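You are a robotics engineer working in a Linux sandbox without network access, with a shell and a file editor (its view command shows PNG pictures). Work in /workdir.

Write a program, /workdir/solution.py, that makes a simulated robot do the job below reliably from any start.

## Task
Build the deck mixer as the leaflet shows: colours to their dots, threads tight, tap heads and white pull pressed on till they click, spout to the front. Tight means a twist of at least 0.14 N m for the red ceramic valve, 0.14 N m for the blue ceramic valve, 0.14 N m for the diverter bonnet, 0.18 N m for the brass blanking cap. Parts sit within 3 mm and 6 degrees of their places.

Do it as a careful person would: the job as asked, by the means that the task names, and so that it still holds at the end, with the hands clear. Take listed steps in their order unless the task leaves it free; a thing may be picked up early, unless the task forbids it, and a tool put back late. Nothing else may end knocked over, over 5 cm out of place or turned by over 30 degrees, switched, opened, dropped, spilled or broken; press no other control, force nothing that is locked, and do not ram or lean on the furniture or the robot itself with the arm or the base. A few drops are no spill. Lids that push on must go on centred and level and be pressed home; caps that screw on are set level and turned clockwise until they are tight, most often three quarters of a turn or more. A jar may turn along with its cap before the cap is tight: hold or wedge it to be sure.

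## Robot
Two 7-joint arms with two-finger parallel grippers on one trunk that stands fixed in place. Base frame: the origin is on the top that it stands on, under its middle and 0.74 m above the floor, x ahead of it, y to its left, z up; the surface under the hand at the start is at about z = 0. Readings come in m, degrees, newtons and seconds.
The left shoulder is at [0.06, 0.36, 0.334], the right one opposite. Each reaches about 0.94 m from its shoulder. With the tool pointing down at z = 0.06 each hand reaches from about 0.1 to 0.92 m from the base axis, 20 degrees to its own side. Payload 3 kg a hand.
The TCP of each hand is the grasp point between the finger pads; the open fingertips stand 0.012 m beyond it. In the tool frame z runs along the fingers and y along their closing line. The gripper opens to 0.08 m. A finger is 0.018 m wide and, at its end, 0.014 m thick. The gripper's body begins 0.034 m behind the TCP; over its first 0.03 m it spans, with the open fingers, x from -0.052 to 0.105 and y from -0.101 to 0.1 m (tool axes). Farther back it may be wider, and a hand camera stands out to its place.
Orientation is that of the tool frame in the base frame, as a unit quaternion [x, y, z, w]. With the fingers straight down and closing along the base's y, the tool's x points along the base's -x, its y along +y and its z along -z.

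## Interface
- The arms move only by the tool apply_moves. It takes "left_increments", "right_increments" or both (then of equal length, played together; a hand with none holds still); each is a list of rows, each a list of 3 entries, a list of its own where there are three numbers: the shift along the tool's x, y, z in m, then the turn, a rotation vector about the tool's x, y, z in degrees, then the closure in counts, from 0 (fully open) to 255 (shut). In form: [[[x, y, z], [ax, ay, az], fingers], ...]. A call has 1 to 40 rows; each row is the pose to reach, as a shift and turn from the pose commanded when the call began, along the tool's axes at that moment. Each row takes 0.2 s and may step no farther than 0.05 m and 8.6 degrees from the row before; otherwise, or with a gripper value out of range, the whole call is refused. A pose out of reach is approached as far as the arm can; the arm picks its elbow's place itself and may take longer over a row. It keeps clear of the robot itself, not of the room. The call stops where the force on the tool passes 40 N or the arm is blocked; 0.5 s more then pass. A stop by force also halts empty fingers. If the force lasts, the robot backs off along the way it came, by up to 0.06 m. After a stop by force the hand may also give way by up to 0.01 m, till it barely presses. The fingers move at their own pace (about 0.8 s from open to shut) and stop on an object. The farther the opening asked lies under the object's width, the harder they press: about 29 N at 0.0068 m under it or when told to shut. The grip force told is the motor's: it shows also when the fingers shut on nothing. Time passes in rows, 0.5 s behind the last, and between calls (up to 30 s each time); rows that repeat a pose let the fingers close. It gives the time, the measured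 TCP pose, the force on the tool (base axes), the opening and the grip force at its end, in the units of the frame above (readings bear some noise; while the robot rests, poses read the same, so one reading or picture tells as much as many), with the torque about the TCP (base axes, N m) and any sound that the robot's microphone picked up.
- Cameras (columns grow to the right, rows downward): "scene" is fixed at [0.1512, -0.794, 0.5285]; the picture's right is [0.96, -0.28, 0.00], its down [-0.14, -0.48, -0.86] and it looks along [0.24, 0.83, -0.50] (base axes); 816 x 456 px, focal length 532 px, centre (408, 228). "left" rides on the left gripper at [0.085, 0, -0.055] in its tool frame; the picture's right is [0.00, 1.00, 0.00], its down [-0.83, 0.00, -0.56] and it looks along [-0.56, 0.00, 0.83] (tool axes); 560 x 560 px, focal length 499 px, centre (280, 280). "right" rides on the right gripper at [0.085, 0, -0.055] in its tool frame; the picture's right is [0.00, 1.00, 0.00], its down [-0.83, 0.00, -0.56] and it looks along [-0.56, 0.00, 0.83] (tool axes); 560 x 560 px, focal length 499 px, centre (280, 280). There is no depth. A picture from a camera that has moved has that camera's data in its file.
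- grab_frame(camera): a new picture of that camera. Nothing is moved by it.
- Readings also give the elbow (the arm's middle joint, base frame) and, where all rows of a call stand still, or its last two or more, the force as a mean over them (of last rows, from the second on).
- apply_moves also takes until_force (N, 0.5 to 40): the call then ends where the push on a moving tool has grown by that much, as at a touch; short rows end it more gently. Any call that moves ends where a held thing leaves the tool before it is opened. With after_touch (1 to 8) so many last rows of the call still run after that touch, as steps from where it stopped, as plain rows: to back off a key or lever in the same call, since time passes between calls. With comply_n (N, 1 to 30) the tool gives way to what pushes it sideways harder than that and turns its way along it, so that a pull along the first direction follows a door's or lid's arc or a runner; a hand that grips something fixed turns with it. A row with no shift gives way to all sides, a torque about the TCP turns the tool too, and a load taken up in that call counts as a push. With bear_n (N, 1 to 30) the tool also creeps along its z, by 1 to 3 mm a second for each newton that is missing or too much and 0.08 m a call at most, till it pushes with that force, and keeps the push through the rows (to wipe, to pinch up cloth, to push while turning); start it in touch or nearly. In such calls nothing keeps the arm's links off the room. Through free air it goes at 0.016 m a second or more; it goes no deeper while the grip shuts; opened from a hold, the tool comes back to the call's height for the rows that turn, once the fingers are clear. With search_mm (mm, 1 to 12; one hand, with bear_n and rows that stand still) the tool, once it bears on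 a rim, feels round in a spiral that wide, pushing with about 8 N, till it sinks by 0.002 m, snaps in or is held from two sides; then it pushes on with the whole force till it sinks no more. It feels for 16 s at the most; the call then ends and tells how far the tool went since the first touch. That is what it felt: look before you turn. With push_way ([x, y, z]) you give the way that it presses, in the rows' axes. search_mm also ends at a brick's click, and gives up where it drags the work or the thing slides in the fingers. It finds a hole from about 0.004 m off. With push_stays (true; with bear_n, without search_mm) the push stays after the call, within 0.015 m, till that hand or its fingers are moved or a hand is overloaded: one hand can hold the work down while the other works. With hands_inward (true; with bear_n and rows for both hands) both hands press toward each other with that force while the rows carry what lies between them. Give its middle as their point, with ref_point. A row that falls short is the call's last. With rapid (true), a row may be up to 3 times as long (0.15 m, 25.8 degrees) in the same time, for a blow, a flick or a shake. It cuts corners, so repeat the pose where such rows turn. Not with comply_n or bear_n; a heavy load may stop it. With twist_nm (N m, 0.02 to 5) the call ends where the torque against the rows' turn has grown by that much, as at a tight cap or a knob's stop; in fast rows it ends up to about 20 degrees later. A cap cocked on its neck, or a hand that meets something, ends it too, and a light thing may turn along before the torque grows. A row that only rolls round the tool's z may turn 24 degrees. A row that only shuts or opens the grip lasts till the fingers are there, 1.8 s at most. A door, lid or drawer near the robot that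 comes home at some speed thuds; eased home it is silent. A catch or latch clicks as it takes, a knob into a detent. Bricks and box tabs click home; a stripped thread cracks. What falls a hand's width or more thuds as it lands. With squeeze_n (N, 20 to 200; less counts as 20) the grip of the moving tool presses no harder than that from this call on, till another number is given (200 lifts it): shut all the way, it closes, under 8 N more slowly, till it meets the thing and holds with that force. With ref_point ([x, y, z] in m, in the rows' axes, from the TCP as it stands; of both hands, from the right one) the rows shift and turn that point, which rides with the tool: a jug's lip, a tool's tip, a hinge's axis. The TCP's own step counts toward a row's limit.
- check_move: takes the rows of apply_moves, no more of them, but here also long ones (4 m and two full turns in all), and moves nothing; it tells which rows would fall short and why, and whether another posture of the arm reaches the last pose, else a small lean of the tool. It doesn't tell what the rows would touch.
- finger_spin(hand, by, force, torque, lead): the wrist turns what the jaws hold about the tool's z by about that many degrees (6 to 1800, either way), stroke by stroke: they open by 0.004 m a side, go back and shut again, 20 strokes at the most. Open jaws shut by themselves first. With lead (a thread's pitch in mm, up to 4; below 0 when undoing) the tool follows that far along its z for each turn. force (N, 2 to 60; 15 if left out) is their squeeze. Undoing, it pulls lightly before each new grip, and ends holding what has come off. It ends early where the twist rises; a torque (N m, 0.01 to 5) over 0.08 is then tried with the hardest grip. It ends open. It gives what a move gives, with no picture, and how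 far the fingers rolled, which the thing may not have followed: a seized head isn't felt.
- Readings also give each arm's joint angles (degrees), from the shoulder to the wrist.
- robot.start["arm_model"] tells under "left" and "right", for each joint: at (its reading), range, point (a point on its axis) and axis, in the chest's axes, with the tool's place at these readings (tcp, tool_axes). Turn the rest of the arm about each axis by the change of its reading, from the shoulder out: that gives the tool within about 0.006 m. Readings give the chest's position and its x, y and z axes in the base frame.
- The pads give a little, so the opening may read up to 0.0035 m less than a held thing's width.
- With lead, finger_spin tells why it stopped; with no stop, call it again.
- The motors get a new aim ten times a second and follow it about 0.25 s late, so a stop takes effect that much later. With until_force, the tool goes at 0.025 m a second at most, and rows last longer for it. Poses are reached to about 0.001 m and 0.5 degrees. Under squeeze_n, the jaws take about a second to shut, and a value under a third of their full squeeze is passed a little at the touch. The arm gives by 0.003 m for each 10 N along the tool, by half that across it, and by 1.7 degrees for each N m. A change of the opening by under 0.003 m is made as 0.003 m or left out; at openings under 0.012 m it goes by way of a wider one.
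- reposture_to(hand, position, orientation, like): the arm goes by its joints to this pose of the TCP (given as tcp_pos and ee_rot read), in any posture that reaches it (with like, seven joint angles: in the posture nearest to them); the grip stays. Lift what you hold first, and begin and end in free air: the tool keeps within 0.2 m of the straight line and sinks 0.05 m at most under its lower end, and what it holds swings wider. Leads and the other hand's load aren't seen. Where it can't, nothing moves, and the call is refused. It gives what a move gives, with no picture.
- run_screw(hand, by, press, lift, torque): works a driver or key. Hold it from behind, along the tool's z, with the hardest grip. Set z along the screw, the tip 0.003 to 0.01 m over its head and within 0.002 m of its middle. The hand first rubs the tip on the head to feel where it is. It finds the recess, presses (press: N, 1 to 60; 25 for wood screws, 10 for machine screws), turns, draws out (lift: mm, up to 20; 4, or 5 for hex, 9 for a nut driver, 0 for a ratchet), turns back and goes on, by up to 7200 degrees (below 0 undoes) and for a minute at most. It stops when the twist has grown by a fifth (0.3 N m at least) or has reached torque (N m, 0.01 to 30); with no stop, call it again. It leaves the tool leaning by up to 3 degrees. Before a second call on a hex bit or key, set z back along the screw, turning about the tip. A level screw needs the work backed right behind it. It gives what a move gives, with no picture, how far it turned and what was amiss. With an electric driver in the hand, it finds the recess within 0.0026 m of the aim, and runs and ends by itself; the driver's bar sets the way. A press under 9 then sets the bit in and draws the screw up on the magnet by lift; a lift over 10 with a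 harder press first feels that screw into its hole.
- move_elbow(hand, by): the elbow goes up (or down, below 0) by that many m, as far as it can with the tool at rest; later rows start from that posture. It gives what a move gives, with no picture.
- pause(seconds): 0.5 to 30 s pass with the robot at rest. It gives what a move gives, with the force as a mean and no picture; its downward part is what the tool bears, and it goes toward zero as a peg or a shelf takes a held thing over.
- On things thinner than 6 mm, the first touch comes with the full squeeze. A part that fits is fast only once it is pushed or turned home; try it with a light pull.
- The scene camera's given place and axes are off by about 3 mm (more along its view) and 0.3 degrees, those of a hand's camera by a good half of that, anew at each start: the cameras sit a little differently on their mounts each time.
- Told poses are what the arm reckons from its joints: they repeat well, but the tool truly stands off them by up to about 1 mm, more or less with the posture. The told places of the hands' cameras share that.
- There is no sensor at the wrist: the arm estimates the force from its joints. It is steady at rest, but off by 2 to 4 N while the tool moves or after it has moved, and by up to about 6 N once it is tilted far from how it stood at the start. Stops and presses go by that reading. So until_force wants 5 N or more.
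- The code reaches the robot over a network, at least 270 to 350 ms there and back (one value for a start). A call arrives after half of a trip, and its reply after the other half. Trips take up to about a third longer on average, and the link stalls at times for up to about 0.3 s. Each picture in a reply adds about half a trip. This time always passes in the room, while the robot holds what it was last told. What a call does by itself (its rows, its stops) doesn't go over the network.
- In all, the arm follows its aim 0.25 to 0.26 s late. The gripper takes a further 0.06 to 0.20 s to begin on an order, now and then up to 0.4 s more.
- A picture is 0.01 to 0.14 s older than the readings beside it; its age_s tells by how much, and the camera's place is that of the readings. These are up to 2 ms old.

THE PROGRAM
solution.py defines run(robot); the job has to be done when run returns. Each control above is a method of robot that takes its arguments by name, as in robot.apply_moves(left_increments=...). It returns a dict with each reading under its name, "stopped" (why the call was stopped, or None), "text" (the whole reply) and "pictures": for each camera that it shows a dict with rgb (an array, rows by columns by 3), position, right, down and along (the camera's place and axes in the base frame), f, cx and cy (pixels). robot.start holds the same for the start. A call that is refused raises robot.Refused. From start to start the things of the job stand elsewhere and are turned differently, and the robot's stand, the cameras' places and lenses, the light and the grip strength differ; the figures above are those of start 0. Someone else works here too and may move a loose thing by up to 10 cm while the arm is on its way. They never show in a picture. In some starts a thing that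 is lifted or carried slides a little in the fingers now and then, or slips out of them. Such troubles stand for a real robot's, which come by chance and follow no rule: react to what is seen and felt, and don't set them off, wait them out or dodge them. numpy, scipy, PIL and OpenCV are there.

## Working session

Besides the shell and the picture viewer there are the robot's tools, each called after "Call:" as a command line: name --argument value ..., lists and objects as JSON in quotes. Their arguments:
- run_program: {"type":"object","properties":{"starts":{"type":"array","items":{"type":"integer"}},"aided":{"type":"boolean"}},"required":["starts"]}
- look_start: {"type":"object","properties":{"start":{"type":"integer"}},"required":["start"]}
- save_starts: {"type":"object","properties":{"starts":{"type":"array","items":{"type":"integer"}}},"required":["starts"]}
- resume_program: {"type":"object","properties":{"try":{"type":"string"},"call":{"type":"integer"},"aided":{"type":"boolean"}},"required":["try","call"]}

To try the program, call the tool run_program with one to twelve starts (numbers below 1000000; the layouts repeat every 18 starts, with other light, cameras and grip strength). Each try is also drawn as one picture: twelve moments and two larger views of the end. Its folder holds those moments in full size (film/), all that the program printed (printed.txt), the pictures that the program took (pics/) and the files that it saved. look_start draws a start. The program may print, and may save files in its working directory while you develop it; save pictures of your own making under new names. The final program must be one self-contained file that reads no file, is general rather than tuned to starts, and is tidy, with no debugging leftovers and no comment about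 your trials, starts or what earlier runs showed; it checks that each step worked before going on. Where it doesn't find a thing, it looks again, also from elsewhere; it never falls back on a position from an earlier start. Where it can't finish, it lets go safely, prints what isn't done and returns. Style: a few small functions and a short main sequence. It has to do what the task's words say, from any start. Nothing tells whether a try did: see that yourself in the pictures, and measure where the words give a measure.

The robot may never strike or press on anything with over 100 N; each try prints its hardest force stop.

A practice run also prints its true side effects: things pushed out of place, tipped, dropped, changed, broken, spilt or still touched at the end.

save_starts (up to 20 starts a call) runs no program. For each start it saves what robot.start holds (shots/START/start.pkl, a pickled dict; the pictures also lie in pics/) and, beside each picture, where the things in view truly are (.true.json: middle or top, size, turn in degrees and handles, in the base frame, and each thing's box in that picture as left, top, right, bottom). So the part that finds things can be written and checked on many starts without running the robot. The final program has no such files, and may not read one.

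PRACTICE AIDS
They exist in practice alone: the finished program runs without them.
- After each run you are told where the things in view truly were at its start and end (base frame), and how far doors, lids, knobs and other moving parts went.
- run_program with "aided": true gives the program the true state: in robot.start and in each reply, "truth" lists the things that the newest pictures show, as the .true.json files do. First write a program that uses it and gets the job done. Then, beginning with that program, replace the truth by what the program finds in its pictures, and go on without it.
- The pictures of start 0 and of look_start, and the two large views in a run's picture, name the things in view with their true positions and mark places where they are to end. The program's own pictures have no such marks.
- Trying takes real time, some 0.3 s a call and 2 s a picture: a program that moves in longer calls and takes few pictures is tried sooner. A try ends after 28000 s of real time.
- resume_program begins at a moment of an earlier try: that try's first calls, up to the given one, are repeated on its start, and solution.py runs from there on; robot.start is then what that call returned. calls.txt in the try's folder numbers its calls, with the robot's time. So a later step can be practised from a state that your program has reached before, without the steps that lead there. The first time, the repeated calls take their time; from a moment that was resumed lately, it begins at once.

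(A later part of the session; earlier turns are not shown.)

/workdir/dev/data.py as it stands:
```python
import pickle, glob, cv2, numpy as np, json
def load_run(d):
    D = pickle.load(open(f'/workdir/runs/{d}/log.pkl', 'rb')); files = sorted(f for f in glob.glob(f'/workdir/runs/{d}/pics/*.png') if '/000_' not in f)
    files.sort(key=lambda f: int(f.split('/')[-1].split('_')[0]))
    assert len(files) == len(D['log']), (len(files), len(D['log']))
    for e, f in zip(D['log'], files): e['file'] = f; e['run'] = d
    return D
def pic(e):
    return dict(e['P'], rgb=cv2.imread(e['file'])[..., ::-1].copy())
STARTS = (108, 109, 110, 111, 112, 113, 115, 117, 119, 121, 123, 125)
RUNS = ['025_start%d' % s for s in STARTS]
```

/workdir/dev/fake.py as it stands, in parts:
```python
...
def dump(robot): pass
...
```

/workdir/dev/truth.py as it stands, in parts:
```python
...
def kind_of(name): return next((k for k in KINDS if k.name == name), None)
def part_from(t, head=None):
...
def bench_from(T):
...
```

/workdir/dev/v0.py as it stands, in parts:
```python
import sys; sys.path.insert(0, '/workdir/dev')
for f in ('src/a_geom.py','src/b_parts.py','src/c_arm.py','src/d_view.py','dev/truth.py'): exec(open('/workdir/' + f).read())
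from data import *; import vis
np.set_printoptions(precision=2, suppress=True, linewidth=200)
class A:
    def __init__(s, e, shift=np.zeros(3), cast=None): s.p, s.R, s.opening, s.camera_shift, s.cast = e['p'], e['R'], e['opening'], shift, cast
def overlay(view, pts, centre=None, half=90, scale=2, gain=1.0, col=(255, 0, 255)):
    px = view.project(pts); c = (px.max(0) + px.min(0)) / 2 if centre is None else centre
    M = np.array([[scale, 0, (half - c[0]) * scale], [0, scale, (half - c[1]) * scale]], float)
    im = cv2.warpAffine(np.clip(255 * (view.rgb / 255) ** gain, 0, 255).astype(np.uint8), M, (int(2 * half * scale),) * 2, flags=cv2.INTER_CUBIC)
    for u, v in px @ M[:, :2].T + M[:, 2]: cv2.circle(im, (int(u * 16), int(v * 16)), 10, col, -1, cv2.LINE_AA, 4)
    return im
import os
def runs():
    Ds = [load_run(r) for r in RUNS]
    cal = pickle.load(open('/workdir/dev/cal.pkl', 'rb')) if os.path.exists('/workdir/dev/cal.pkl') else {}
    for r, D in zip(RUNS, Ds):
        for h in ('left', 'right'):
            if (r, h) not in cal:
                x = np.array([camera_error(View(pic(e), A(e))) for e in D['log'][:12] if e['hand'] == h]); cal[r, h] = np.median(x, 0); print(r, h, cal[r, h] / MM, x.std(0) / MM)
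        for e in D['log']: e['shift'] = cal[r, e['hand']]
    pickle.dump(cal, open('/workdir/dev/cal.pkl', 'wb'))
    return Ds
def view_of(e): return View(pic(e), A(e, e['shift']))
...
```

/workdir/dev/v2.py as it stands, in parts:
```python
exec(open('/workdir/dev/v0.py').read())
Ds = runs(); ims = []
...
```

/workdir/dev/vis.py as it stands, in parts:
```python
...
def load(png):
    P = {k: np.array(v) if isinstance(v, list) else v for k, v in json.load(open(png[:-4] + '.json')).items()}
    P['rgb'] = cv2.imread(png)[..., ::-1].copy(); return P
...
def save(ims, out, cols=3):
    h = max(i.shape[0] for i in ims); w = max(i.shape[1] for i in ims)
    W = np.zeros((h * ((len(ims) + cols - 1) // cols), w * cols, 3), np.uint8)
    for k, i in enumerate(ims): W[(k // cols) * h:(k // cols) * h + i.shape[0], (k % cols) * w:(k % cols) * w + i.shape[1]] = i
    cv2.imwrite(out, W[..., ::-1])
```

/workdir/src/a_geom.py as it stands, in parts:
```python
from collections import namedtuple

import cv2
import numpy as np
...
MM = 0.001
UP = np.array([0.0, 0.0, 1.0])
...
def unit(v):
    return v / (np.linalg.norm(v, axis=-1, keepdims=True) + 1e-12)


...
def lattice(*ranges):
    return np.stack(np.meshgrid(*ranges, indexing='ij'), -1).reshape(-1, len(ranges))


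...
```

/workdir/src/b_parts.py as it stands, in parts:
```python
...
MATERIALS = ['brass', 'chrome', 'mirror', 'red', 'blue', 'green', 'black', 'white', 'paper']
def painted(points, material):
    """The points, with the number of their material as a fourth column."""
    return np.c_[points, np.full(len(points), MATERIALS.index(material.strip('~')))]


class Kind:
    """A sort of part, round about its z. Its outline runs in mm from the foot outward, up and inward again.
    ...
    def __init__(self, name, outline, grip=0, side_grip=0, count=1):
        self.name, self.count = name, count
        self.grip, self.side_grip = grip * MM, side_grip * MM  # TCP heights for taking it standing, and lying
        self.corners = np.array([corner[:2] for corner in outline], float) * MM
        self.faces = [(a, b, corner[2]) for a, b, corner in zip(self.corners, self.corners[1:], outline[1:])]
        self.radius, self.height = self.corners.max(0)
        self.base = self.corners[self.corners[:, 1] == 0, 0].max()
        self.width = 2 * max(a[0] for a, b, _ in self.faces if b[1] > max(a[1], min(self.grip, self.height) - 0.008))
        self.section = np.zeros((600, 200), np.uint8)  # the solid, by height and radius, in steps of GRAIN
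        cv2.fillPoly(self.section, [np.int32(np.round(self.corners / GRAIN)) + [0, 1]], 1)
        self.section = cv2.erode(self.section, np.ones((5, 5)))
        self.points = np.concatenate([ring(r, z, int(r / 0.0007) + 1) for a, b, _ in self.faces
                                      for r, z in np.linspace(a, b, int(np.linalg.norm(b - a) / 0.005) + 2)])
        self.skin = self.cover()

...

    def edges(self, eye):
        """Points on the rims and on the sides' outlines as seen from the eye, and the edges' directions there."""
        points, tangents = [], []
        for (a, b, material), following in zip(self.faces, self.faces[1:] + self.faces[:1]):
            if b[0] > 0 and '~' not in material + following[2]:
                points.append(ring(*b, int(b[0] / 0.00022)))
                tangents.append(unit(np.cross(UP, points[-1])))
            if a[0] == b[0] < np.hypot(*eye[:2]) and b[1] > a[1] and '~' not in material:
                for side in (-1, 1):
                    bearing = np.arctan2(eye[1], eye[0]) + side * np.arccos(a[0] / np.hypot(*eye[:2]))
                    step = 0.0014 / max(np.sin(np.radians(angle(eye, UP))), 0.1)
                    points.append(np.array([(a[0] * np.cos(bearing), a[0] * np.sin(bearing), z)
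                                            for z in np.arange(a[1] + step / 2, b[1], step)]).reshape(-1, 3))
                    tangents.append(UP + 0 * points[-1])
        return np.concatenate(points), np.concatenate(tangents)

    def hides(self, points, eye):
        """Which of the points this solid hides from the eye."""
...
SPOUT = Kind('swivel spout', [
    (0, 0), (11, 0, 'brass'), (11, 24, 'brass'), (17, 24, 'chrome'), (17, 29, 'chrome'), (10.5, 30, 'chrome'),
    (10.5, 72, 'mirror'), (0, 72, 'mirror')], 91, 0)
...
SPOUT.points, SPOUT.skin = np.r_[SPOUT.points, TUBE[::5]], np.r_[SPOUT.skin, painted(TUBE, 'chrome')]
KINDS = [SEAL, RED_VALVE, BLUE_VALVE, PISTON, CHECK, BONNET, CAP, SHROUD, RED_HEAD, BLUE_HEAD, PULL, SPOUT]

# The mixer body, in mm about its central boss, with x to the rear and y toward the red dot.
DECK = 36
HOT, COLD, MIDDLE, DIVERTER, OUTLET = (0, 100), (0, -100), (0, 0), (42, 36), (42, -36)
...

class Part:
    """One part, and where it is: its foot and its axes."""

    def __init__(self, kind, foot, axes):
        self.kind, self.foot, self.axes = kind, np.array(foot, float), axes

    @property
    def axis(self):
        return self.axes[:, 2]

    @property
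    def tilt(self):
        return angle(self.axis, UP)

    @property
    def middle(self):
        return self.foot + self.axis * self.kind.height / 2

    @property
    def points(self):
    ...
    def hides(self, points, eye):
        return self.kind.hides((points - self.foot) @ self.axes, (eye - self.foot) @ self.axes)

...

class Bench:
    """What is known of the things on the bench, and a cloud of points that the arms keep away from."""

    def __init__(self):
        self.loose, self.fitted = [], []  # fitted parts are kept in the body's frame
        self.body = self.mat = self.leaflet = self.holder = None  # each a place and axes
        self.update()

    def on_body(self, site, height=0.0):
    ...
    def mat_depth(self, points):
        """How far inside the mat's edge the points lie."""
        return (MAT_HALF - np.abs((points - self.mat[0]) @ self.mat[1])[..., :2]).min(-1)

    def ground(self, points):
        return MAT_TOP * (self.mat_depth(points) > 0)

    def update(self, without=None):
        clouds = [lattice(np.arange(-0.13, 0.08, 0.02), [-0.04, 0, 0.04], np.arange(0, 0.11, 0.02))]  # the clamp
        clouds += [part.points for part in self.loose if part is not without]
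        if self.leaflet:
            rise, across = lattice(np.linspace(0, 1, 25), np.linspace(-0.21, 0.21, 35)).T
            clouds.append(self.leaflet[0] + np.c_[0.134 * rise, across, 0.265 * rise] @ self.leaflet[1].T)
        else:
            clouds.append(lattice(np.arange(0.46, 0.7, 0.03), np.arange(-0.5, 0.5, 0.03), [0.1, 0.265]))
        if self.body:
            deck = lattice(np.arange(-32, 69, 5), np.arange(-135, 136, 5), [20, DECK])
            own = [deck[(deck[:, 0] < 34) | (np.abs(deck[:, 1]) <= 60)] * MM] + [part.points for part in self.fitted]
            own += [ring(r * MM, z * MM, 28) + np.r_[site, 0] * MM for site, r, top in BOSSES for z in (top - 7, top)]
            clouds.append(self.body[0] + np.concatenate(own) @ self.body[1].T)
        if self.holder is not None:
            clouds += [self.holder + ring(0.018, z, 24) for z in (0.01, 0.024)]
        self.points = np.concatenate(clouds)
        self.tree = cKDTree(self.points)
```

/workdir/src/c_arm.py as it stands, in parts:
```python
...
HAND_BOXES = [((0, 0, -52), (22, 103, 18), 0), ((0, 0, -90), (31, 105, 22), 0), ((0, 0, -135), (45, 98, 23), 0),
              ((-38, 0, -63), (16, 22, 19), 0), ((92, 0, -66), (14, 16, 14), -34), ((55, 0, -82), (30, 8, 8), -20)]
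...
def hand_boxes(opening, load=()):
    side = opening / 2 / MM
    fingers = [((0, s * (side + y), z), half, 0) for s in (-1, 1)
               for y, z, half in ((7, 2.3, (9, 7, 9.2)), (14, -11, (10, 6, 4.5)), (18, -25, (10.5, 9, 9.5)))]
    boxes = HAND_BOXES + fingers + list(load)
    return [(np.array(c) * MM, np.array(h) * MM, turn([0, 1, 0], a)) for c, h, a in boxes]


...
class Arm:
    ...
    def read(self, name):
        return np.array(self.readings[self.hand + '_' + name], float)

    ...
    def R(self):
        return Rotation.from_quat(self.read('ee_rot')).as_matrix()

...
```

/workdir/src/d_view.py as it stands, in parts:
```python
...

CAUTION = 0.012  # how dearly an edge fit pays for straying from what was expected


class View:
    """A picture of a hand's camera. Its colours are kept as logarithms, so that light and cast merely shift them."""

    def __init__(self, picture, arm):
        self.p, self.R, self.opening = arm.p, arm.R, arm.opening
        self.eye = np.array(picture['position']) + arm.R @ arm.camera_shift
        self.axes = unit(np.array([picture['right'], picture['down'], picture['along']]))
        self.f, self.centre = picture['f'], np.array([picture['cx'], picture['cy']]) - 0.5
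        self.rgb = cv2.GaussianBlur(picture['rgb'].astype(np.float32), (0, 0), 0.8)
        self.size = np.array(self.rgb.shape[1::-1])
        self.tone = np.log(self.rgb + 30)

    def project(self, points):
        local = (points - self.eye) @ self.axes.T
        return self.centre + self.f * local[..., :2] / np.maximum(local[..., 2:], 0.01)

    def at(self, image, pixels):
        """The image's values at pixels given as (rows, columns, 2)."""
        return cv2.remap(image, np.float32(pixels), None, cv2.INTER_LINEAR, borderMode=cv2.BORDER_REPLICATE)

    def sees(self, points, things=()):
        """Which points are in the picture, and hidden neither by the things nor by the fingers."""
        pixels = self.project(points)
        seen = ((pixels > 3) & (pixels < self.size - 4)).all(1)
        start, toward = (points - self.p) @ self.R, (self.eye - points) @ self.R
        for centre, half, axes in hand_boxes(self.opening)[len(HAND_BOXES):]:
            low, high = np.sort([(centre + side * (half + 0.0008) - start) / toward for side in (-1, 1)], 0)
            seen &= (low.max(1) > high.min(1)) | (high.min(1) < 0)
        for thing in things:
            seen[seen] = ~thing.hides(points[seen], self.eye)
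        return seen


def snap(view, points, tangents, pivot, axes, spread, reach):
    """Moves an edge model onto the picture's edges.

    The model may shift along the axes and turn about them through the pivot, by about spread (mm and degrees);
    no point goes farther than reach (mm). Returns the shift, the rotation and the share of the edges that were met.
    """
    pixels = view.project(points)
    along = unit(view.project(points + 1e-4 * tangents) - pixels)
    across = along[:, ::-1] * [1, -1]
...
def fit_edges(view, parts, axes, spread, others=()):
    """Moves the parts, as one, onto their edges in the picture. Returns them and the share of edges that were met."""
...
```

View /tmp/a.png

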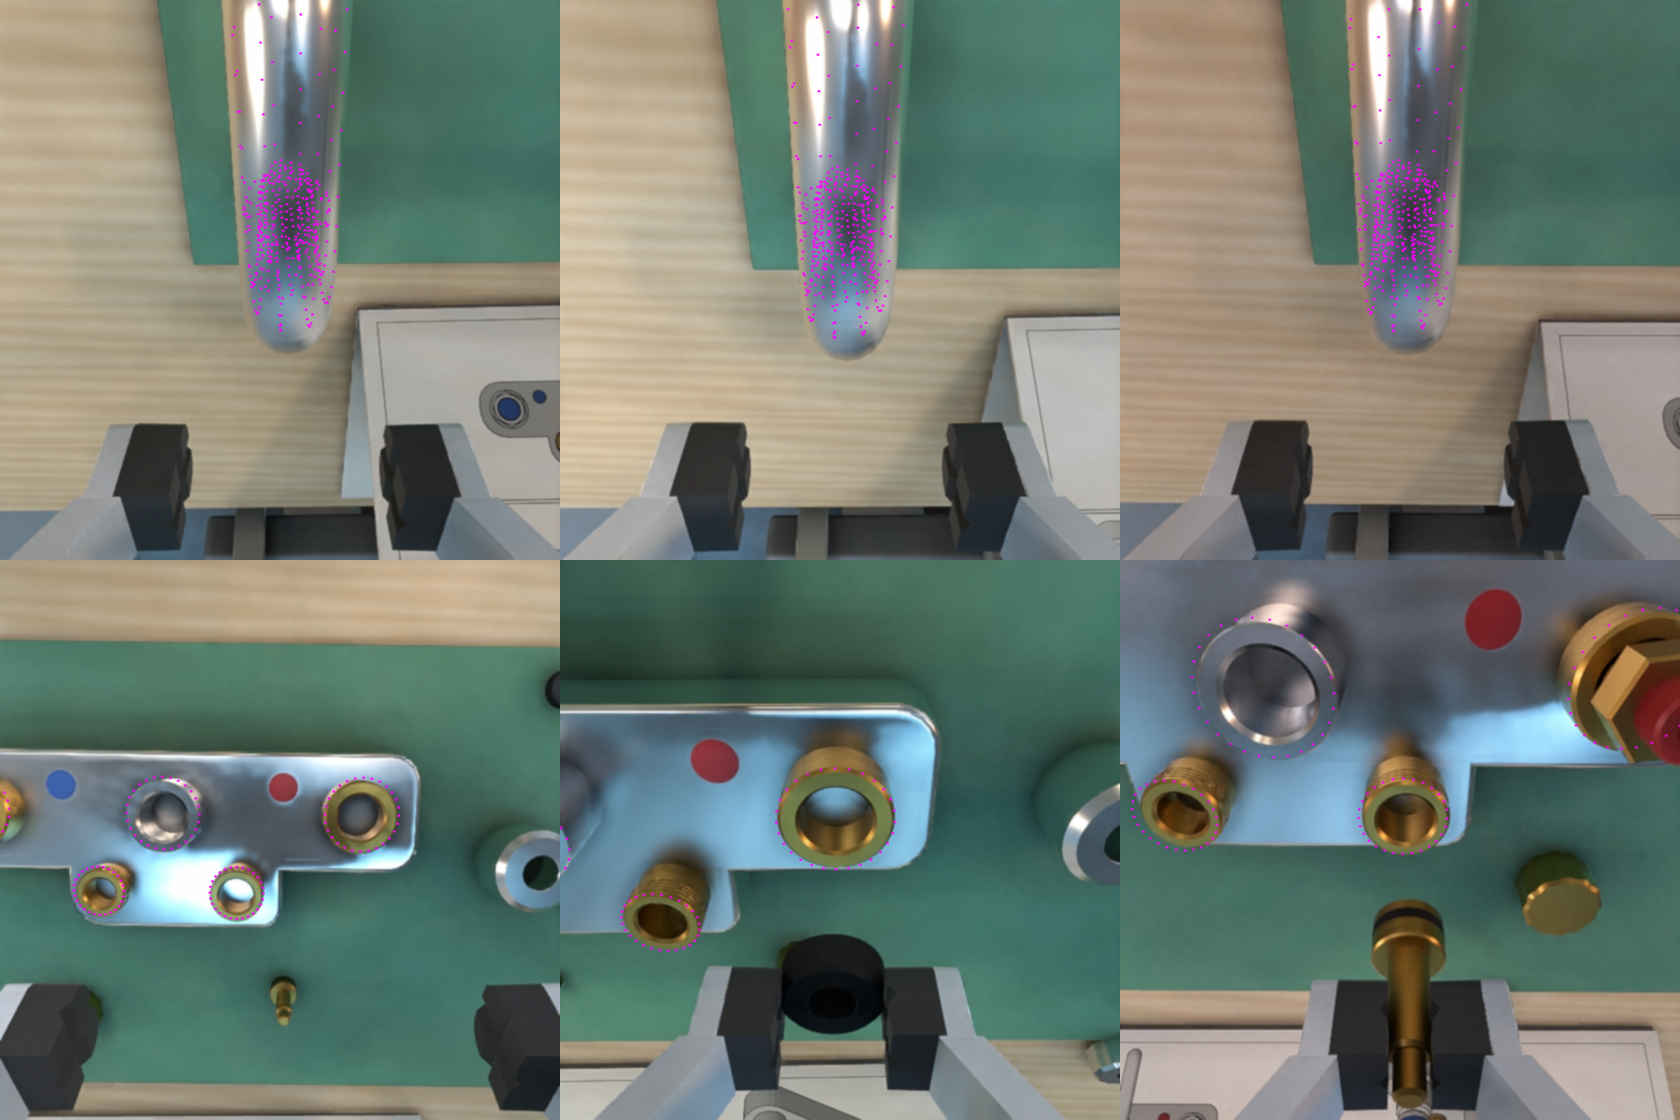

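```bash
cd /workdir; python3 - <<'E'
s=open('src/b_parts.py').read()
a=s.index("# The mixer body, in mm"); b=s.index("class Part:")
s=s[:a]+"\n"+s[b:]
s=s.replace("PULL, SPOUT]\n\n\n","PULL, SPOUT]\n\n\n")
s=s.replace('''    def edges(self, eye):
        points, tangents = self.kind''','''    @property
    def skin(self):
        return np.c_[self.foot + self.kind.skin[:, :3] @ self.axes.T, self.kind.skin[:, 3]]

    def edges(self, eye):
        points, tangents = self.kind''')
s=s.replace('''class Bench:''','''def boss(site, bore, radius, top, material):
    rise = top - DECK
    return Part(Kind('boss', [(bore, 0), (radius, 0, material + '~'), (radius, rise - 1, material), (radius - 1, rise, material),
                              (bore + 1.2, rise, material), (bore, rise - 1.2, material), (bore, 0, material)]),
                np.r_[site, DECK] * MM, np.eye(3))


def dot(site, colour):
    return Part(Kind('dot', [(0, 0), (8, 0, colour), (0, 0.2, colour)]), np.r_[site, DECK] * MM, np.eye(3))


# The mixer body, in mm about its central boss, with x to the rear and y toward the red dot.
DECK = 36
HOT, COLD, MIDDLE, DIVERTER, OUTLET = (0, 100), (0, -100), (0, 0), (42, 36), (42, -36)
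FEATURES = [boss(HOT, 11.4, 19, 52, 'brass'), boss(COLD, 11.4, 19, 52, 'brass'), boss(MIDDLE, 11.5, 18, 61, 'chrome'),
            boss(DIVERTER, 8.5, 13.7, 54, 'brass'), boss(OUTLET, 8, 13, 54, 'brass'),
            dot((-14, 60), 'red'), dot((-14, -60), 'blue')]
DECK_TOP = np.array([p for p in lattice(np.arange(-32, 68, 2), np.arange(-134, 135, 2), [DECK])
                     if p[0] < 33 or abs(p[1]) < 57]) * MM
MAT_HALF, MAT_TOP = np.array([0.14, 0.35]), 0.006
LEAFLET = lattice(np.linspace(0, 1, 80), np.linspace(-1, 1, 120)) @ [[0.134, 0, 0.265], [0, 0.21, 0]]


class Bench:''')
a=s.index("        if self.leaflet:"); b=s.index("        if self.holder is not None:")
s=s[:a]+'''        if self.leaflet:
            clouds.append(self.leaflet[0] + LEAFLET[::11] @ self.leaflet[1].T)
        else:
            clouds.append(lattice(np.arange(0.46, 0.7, 0.03), np.arange(-0.5, 0.5, 0.03), [0.1, 0.265]))
        if self.body:
            own = [DECK_TOP[::5], DECK_TOP[::7] - UP * 0.016] + [part.points for part in FEATURES + self.fitted]
            clouds.append(self.body[0] + np.concatenate(own) @ self.body[1].T)
'''+s[b:]
s=s.replace("self.width = 2 * max(a[0] for a, b, _ in self.faces if b[1] > max(a[1], min(self.grip, self.height) - 0.008))","self.width = 2 * max(a[0] for a, b, _ in self.faces if b[1] > max(a[1], min(self.grip, self.height) - 0.008))")
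open('src/b_parts.py','w').write(s)

s=open('src/d_view.py').read()
a=s.index("CAUTION = "); b=s.index("def snap(")
s=s[:a]+'''CAUTION = 0.012  # how dearly an edge fit pays for straying from what was expected
TONE_AXES = np.float32([[1 / 3, 1, 0], [1 / 3, -1, 1], [1 / 3, 0, -1]])  # brightness, red over green, green over blue
# How each material looks beside the mat, as a mixture of (per cent, mean tone, spread of tone), in hundredths.
#LOOKS
ANYTHING = 0.25  # the likelihood of a tone that belongs to nothing known


def likelihood(tones, material):
    total = ANYTHING
    for share, *rest in np.float32(LOOKS[material]).reshape(-1, 7) / 100:
        mean, spread = np.reshape(rest, (2, 3))
        total = total + share / spread.prod() / 15.75 * np.exp(((tones - mean) ** 2) @ (-0.5 / spread ** 2))
    return total


class View:
    """A picture of a hand's camera. Its colours are kept as logarithms, so that light and cast merely shift them."""

    def __init__(self, picture, arm):
        self.arm, self.p, self.R, self.opening = arm, arm.p, arm.R, arm.opening
        self.place = np.array(picture['position'])
        self.axes = unit(np.array([picture['right'], picture['down'], picture['along']]))
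        self.f, self.centre = picture['f'], np.array([picture['cx'], picture['cy']]) - 0.5
        self.tone = np.log(cv2.GaussianBlur(picture['rgb'].astype(np.float32), (0, 0), 0.8) + 30)
        self.size = np.array(self.tone.shape[1::-1])

    @property
    def eye(self):
        return self.place + self.R @ self.arm.camera_shift

    @cached_property
    def clear(self):
        """The pixels that the fingers leave free."""
        mask = np.pad(np.ones(self.size[::-1] - 2, np.uint8), 1)
        for centre, half, axes in hand_boxes(self.opening)[len(HAND_BOXES):]:
            corners = self.project(self.p + (centre + (half + 0.0015) * lattice(*[(-1, 1)] * 3)) @ self.R.T)
            cv2.fillConvexPoly(mask, cv2.convexHull(np.int32(corners)), 0)
        return mask

    @cached_property
    def evidence(self):
        """For each pixel, the log odds of each material against the ground; then of bare ground, then of the mat."""
        tones = self.tone @ TONE_AXES - self.arm.mat_tone
        mat, wood, *others = (likelihood(tones, material) for material in ['mat', 'wood'] + MATERIALS)
        odds = np.clip(np.log(np.dstack(others) / (mat + wood - ANYTHING)[..., None]), -3, 4)
        bare = np.minimum(0, np.log(mat + wood - ANYTHING) - 1) * 1.2
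        return np.float16(np.dstack([odds, bare, np.tanh(np.log(mat / wood))]) * self.clear[..., None])

    def project(self, points):
        local = (points - self.eye) @ self.axes.T
        return self.centre + self.f * local[..., :2] / np.maximum(local[..., 2:], 0.01)

    def cells(self, points):
        """Row and column of the points' pixels; outside the picture, those of its blank border."""
        pixels = np.clip(self.project(points) + 0.5, 0, self.size - 1).astype(int)
        return pixels[..., 1], pixels[..., 0]

    def at(self, image, pixels):
        """The image's values at pixels given as (rows, columns, 2)."""
        return cv2.remap(image, np.float32(pixels), None, cv2.INTER_LINEAR, borderMode=cv2.BORDER_REPLICATE)

    def sees(self, points, things=()):
        """Which points are in the picture, and hidden neither by the things nor by the fingers."""
        pixels = self.project(points)
        seen = ((pixels > 3) & (pixels < self.size - 4)).all(1)
        start, toward = (points - self.p) @ self.R, (self.eye - points) @ self.R
        for centre, half, axes in hand_boxes(self.opening)[len(HAND_BOXES):]:
            low, high = np.sort([(centre + side * (half + 0.0008) - start) / toward for side in (-1, 1)], 0)
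            seen &= (low.max(1) > high.min(1)) | (high.min(1) < 0)
        for thing in things:
            seen[seen] = ~thing.hides(points[seen], self.eye)
        return seen


def sprite(view, skin, p, R):
    """What the view would show of a painted shape: its nearest point in each cell of a grid, and bare ground round it.

    Returns these points in the shape's frame, their materials, and the area in mm2 that each stands for.
    """
    origin, axes = view.axes @ (p - view.eye), view.axes @ R
    local = origin + skin[:, :3] @ axes.T
    flat, depth = local[:, :2] / np.maximum(local[:, 2:], 0.01), local[:, 2].mean()
    low, high = flat.min(0), flat.max(0)
    cell = np.sqrt((high - low).prod() * 14 / len(skin))
    cells = np.int32((flat - low) / cell) + 2
    nearest, order = np.full(cells.max(0)[::-1] + 3, -1), np.argsort(-local[:, 2])
    nearest[cells[order, 1], cells[order, 0]] = order
    shown = nearest[nearest >= 0]
    solid = cv2.fillConvexPoly(np.zeros(nearest.shape, np.uint8), cv2.convexHull(cells[shown]), 1)
    rim = low + (np.argwhere(cv2.dilate(solid, np.ones((3, 3))) > solid)[:, ::-1] - 1.5) * cell
    points = np.r_[skin[shown, :3], (np.c_[rim, np.ones(len(rim))] * depth - origin) @ axes]
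    return points, np.r_[skin[shown, 3], [len(MATERIALS)] * len(rim)].astype(int), (cell * depth / MM) ** 2


def match(views, skin, p, R):
    """How well the pictures show the shape at each of the poses p, R, which all lie near the first."""
    score = 0
    for view in views:
        points, materials, area = sprite(view, skin, p[0], R[0])
        odds = view.evidence[(*view.cells(p[:, None] + points @ np.swapaxes(R, 1, 2)), materials)]
        score = score + odds.sum(1, dtype=np.float32) * area / len(views)
    return score


'''+s[b:]
open('src/d_view.py','w').write(s)
s=open('src/a_geom.py').read()
s=s.replace("from collections import namedtuple\n","from collections import namedtuple\nfrom functools import cached_property\n")
open('src/a_geom.py','w').write(s)
s=open('dev/v0.py').read()
s=s.replace("def __init__(s, e, shift=np.zeros(3), cast=None): s.p, s.R, s.opening, s.camera_shift, s.cast = e['p'], e['R'], e['opening'], shift, cast","def __init__(s, e, shift=np.zeros(3)): s.p, s.R, s.opening, s.camera_shift, s.mat_tone = e['p'], e['R'], e['opening'], shift, e.get('mat_tone')")
s=s.replace("(view.rgb / 255)","(np.maximum(np.exp(view.tone) - 30, 0) / 255)")
s=s.replace("        for e in D['log']: e['shift'] = cal[r, e['hand']]","""            if (r, h, 't') not in cal: cal[r, h, 't'] = mat_tone([View(pic(e), A(e)) for e in D['log'][:12] if e['hand'] == h]); print(cal[r, h, 't'])
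        for e in D['log']: e['shift'], e['mat_tone'] = cal[r, e['hand']], cal[r, e['hand'], 't']""")
s=s.replace("from data import *","import os\nif os.path.exists('/workdir/dev/looks.txt'): exec(open('/workdir/dev/looks.txt').read())\nfrom data import *")
open('dev/v0.py','w').write(s)
open('src/d_view.py','a').write('''

def mat_tone(views):
    """The tone of the green mat in one camera's pictures."""
    tones = np.concatenate([view.tone[::4, ::4].reshape(-1, 3) for view in views]) @ TONE_AXES
    return np.median(tones[(tones[:, 1] < -0.15) & (tones[:, 2] > 0)], 0)
''')
E
cat > dev/c1.py <<'E'
exec(open('/workdir/dev/v0.py').read())
Ds = runs(); S = {m: [] for m in MATERIALS + ['mat', 'wood']}; rng = np.random.default_rng(0)
def add(v, pts, mats, n):
    ok = v.clear[v.cells(pts)] > 0; t = (v.tone @ TONE_AXES - v.arm.mat_tone)[v.cells(pts)]
    for m in set(mats[ok]):
        x = t[ok & (mats == m)]; S[(MATERIALS + ['mat', 'wood'])[m]].append(x[rng.permutation(len(x))[:n]])
for D in Ds:
    b = bench_from([t for e in D['log'][:12] for t in e['truth']])
    for e in D['log']:
        if e['tag'] != 'survey' and not e['tag'].startswith('hover'): continue
        v = view_of(e); T = [t for t in e['truth'] if 'yaw' in t and kind_of(t['name'])]; parts = [part_from(t) for t in T]
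        for t, part in zip(T, parts):
            if (t['tilt'] > 1 and part.kind is not SPOUT) or part.foot[2] > 0.02 or not v.sees(part.middle[None])[0]: continue
            if part.kind is not SPOUT: (part,), q = fit_edges(v, [part], np.eye(3), (1, 1, 0, 0, 0, 0))
            pts, mats, _ = sprite(v, part.kind.skin, part.foot, part.axes); k = mats < len(MATERIALS); pts = pts * [0.93, 0.93, 1] if part.kind is not SPOUT else pts
            add(v, part.foot + pts[k] @ part.axes.T, mats[k], 60)
        for t in e['truth']:
            if 'body' in t['name'] and e['tag'] == 'survey':
                skin = np.concatenate([f.skin for f in FEATURES] + [painted(DECK_TOP - UP * MM, 'chrome')]); pts, mats, _ = sprite(v, skin, *b.body); k = mats < len(MATERIALS)
                add(v, b.body[0] + pts[k] @ b.body[1].T, mats[k], 25)
            if 'leaflet' in t['name']: pts = LEAFLET[(LEAFLET[:, 2] > 0.02) & (np.abs(LEAFLET[:, 1]) < 0.19) & (LEAFLET[:, 2] < 0.24)]; add(v, b.leaflet[0] + pts @ b.leaflet[1].T, np.full(len(pts), 8), 100)
        # ground
        pts = np.c_[rng.uniform(0.13, 0.56, 6000), rng.uniform(-0.6, 0.6, 6000), np.zeros(6000)]; pts[:, 2] = b.ground(pts)
        mask = np.zeros(v.size[::-1], np.uint8)
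        for cloud in [p.points for p in parts + b.loose] + [b.body[0] + np.r_[DECK_TOP[::9] * [1, 1, 1.7], DECK_TOP[::9] * [1, 1, 0.1]] @ b.body[1].T, b.leaflet[0] + np.r_[LEAFLET[::7], LEAFLET[::7] * [2, 1, 0]] @ b.leaflet[1].T]:
            cloud = cloud[(cloud - v.eye) @ v.axes[2] > 0.03]
            if len(cloud): cv2.fillConvexPoly(mask, cv2.convexHull(np.int32(np.clip(v.project(cloud), -3000, 3000))), 1)
        mask = cv2.dilate(mask, np.ones((9, 9))); k = (mask[v.cells(pts)] == 0) & (np.abs(b.mat_depth(pts)) > 0.004) & ((pts[:, 0] > 0.16) | (np.abs(np.abs(pts[:, 1]) - 0.36) > 0.12))
        dist = cv2.distanceTransform(1 - mask, cv2.DIST_L2, 3)[v.cells(pts)]; k &= (dist < 20) | (rng.uniform(size=len(k)) < 0.3)
        if not any(p.foot[2] > 0.03 for p in parts): add(v, pts[k], np.where(b.mat_depth(pts[k]) > 0, 9, 10), 200)
S = {m: np.concatenate(x) for m, x in S.items()}; pickle.dump(S, open('/workdir/dev/samples.pkl', 'wb')); print({m: len(x) for m, x in S.items()})
E
cat > dev/c2.py <<'E'
import pickle, numpy as np, cv2
S = pickle.load(open('/workdir/dev/samples.pkl', 'rb')); rng = np.random.default_rng(0)
def gmm(x, K, floor, bg=None):
    best = None
    for trial in range(4):
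        mu = x[rng.choice(len(x), K)]; sd = np.tile(x.std(0), (K, 1)); w = np.full(K, 1 / K); wb = 0.05
        for it in range(60):
            p = w / sd.prod(1) / 15.75 * np.exp(-0.5 * (((x[:, None] - mu) / sd) ** 2).sum(2)); o = 0.03 * 0.3 + (0 if bg is None else wb * bg)
            tot = p.sum(1) + o; r = p / tot[:, None]; n = r.sum(0) + 1e-6
            if bg is not None: wb = min(0.2, (wb * bg / tot).mean())
            w = n / len(x); mu = r.T @ x / n[:, None]; sd = np.sqrt((r[..., None] * (x[:, None] - mu) ** 2).sum(0) / n[:, None] + np.array(floor) ** 2)
        ll = np.log(tot).mean()
        if best is None or ll > best[0]: best = ll, w / w.sum(), mu, sd
    return best[1:]
def pdf(x, g): w, mu, sd = g; return (w / sd.prod(1) / 15.75 * np.exp(-0.5 * (((x[:, None] - mu) / sd) ** 2).sum(2))).sum(1)
G = {}
for m, K in dict(mat=3, wood=3, brass=4, chrome=4, mirror=4, red=2, blue=2, green=2, black=2, white=2, paper=2).items():
    x = S[m][rng.permutation(len(S[m]))[:12000]].astype(float)
    bg = None if m in ('mat', 'wood', 'mirror') else 0.7 * pdf(x, G['mat']) + 0.3 * pdf(x, G['wood'])
    G[m] = gmm(x, K, (0.05, 0.012, 0.012), bg)
out = 'LOOKS = {\n'
for m, (w, mu, sd) in G.items():
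    rows = [', '.join('%d' % round(100 * v) for v in [w[i], *mu[i], *sd[i]]) for i in np.argsort(mu[:, 0])]
    out += "    '%s': [(%s)],\n" % (m, '), ('.join(rows))
open('/workdir/dev/looks.txt', 'w').write(out + '}\n'); print(out)
E
timeout 550 python3 dev/c1.py | tail -8 && timeout 300 python3 dev/c2.py
```

```text
[ 4.69 -0.32  0.16]
[ 4.9  -0.35  0.09]
[ 4.92 -0.36  0.09]
[ 4.8  -0.35  0.1 ]
[ 4.73 -0.32  0.1 ]
[ 4.92 -0.37  0.09]
[ 4.79 -0.34  0.1 ]
{'brass': 12938, 'chrome': 22368, 'mirror': 11083, 'red': 8076, 'blue': 6889, 'green': 3833, 'black': 8918, 'white': 5760, 'paper': 7649, 'mat': 26091, 'wood': 24224}
LOOKS = {
    'mat': [(3, -22, -2, -4, 14, 5, 3), (24, -5, 3, 1, 11, 4, 2), (72, 0, -1, 0, 9, 3, 2)],
    'wood': [(5, -6, 34, -9, 24, 5, 4), (46, 39, 38, -1, 11, 2, 2), (48, 39, 41, 2, 11, 2, 2)],
    'brass': [(13, -56, 22, 29, 12, 8, 12), (40, -9, 49, 35, 27, 8, 8), (37, 20, 31, 24, 23, 7, 4), (10, 37, 36, 4, 31, 7, 10)],
    'chrome': [(17, 15, 33, -8, 22, 10, 6), (36, 16, 27, -16, 29, 5, 3), (19, 24, 13, -23, 22, 6, 3), (28, 70, 33, -11, 15, 3, 2)],
    'mirror': [(17, -45, 26, -17, 18, 34, 16), (28, -29, 1, -1, 14, 6, 3), (37, 10, 28, -8, 26, 8, 5), (18, 12, 41, 3, 12, 3, 3)],
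    'red': [(56, -14, 105, -19, 17, 12, 3), (44, -3, 73, -9, 43, 22, 5)],
    'blue': [(58, -10, 1, -56, 24, 10, 7), (42, 42, 25, -33, 19, 6, 10)],
    'green': [(53, -31, -15, 27, 21, 5, 5), (47, 9, -18, 23, 10, 3, 4)],
    'black': [(33, -73, 18, 0, 29, 14, 14), (67, -53, 28, -15, 16, 3, 2)],
    'white': [(22, 8, 25, -8, 15, 6, 4), (78, 61, 29, -13, 12, 4, 3)],
    'paper': [(28, 17, 32, -11, 20, 2, 2), (72, 48, 33, -10, 10, 2, 2)],
```

```bash
cd /workdir; cat > /tmp/q.py <<'E'
exec(open('/workdir/dev/v0.py').read())
Ds=runs(); ims=[]
COL=np.array([(255,190,0),(0,255,255),(90,90,160),(255,0,0),(0,0,255),(0,255,0),(255,0,255),(255,255,255),(190,190,190)])
for k,i in ((4,1),(2,10),(8,2),(3,4),(11,7)):
    e=Ds[k]['log'][i]; v=view_of(e); ev=v.evidence.astype(float); best=ev[...,:9].argmax(2); s=np.clip(ev[...,:9].max(2)/4,0,1)
    ims+= [pic(e)['rgb'],(COL[best]*s[...,None]).astype(np.uint8)]
vis.save([cv2.resize(i,None,fx=.68,fy=.68,interpolation=cv2.INTER_AREA) for i in ims[::2]+ims[1::2]],'/tmp/a.png',5)
E
python3 /tmp/q.py
```

```text
(no output)
```

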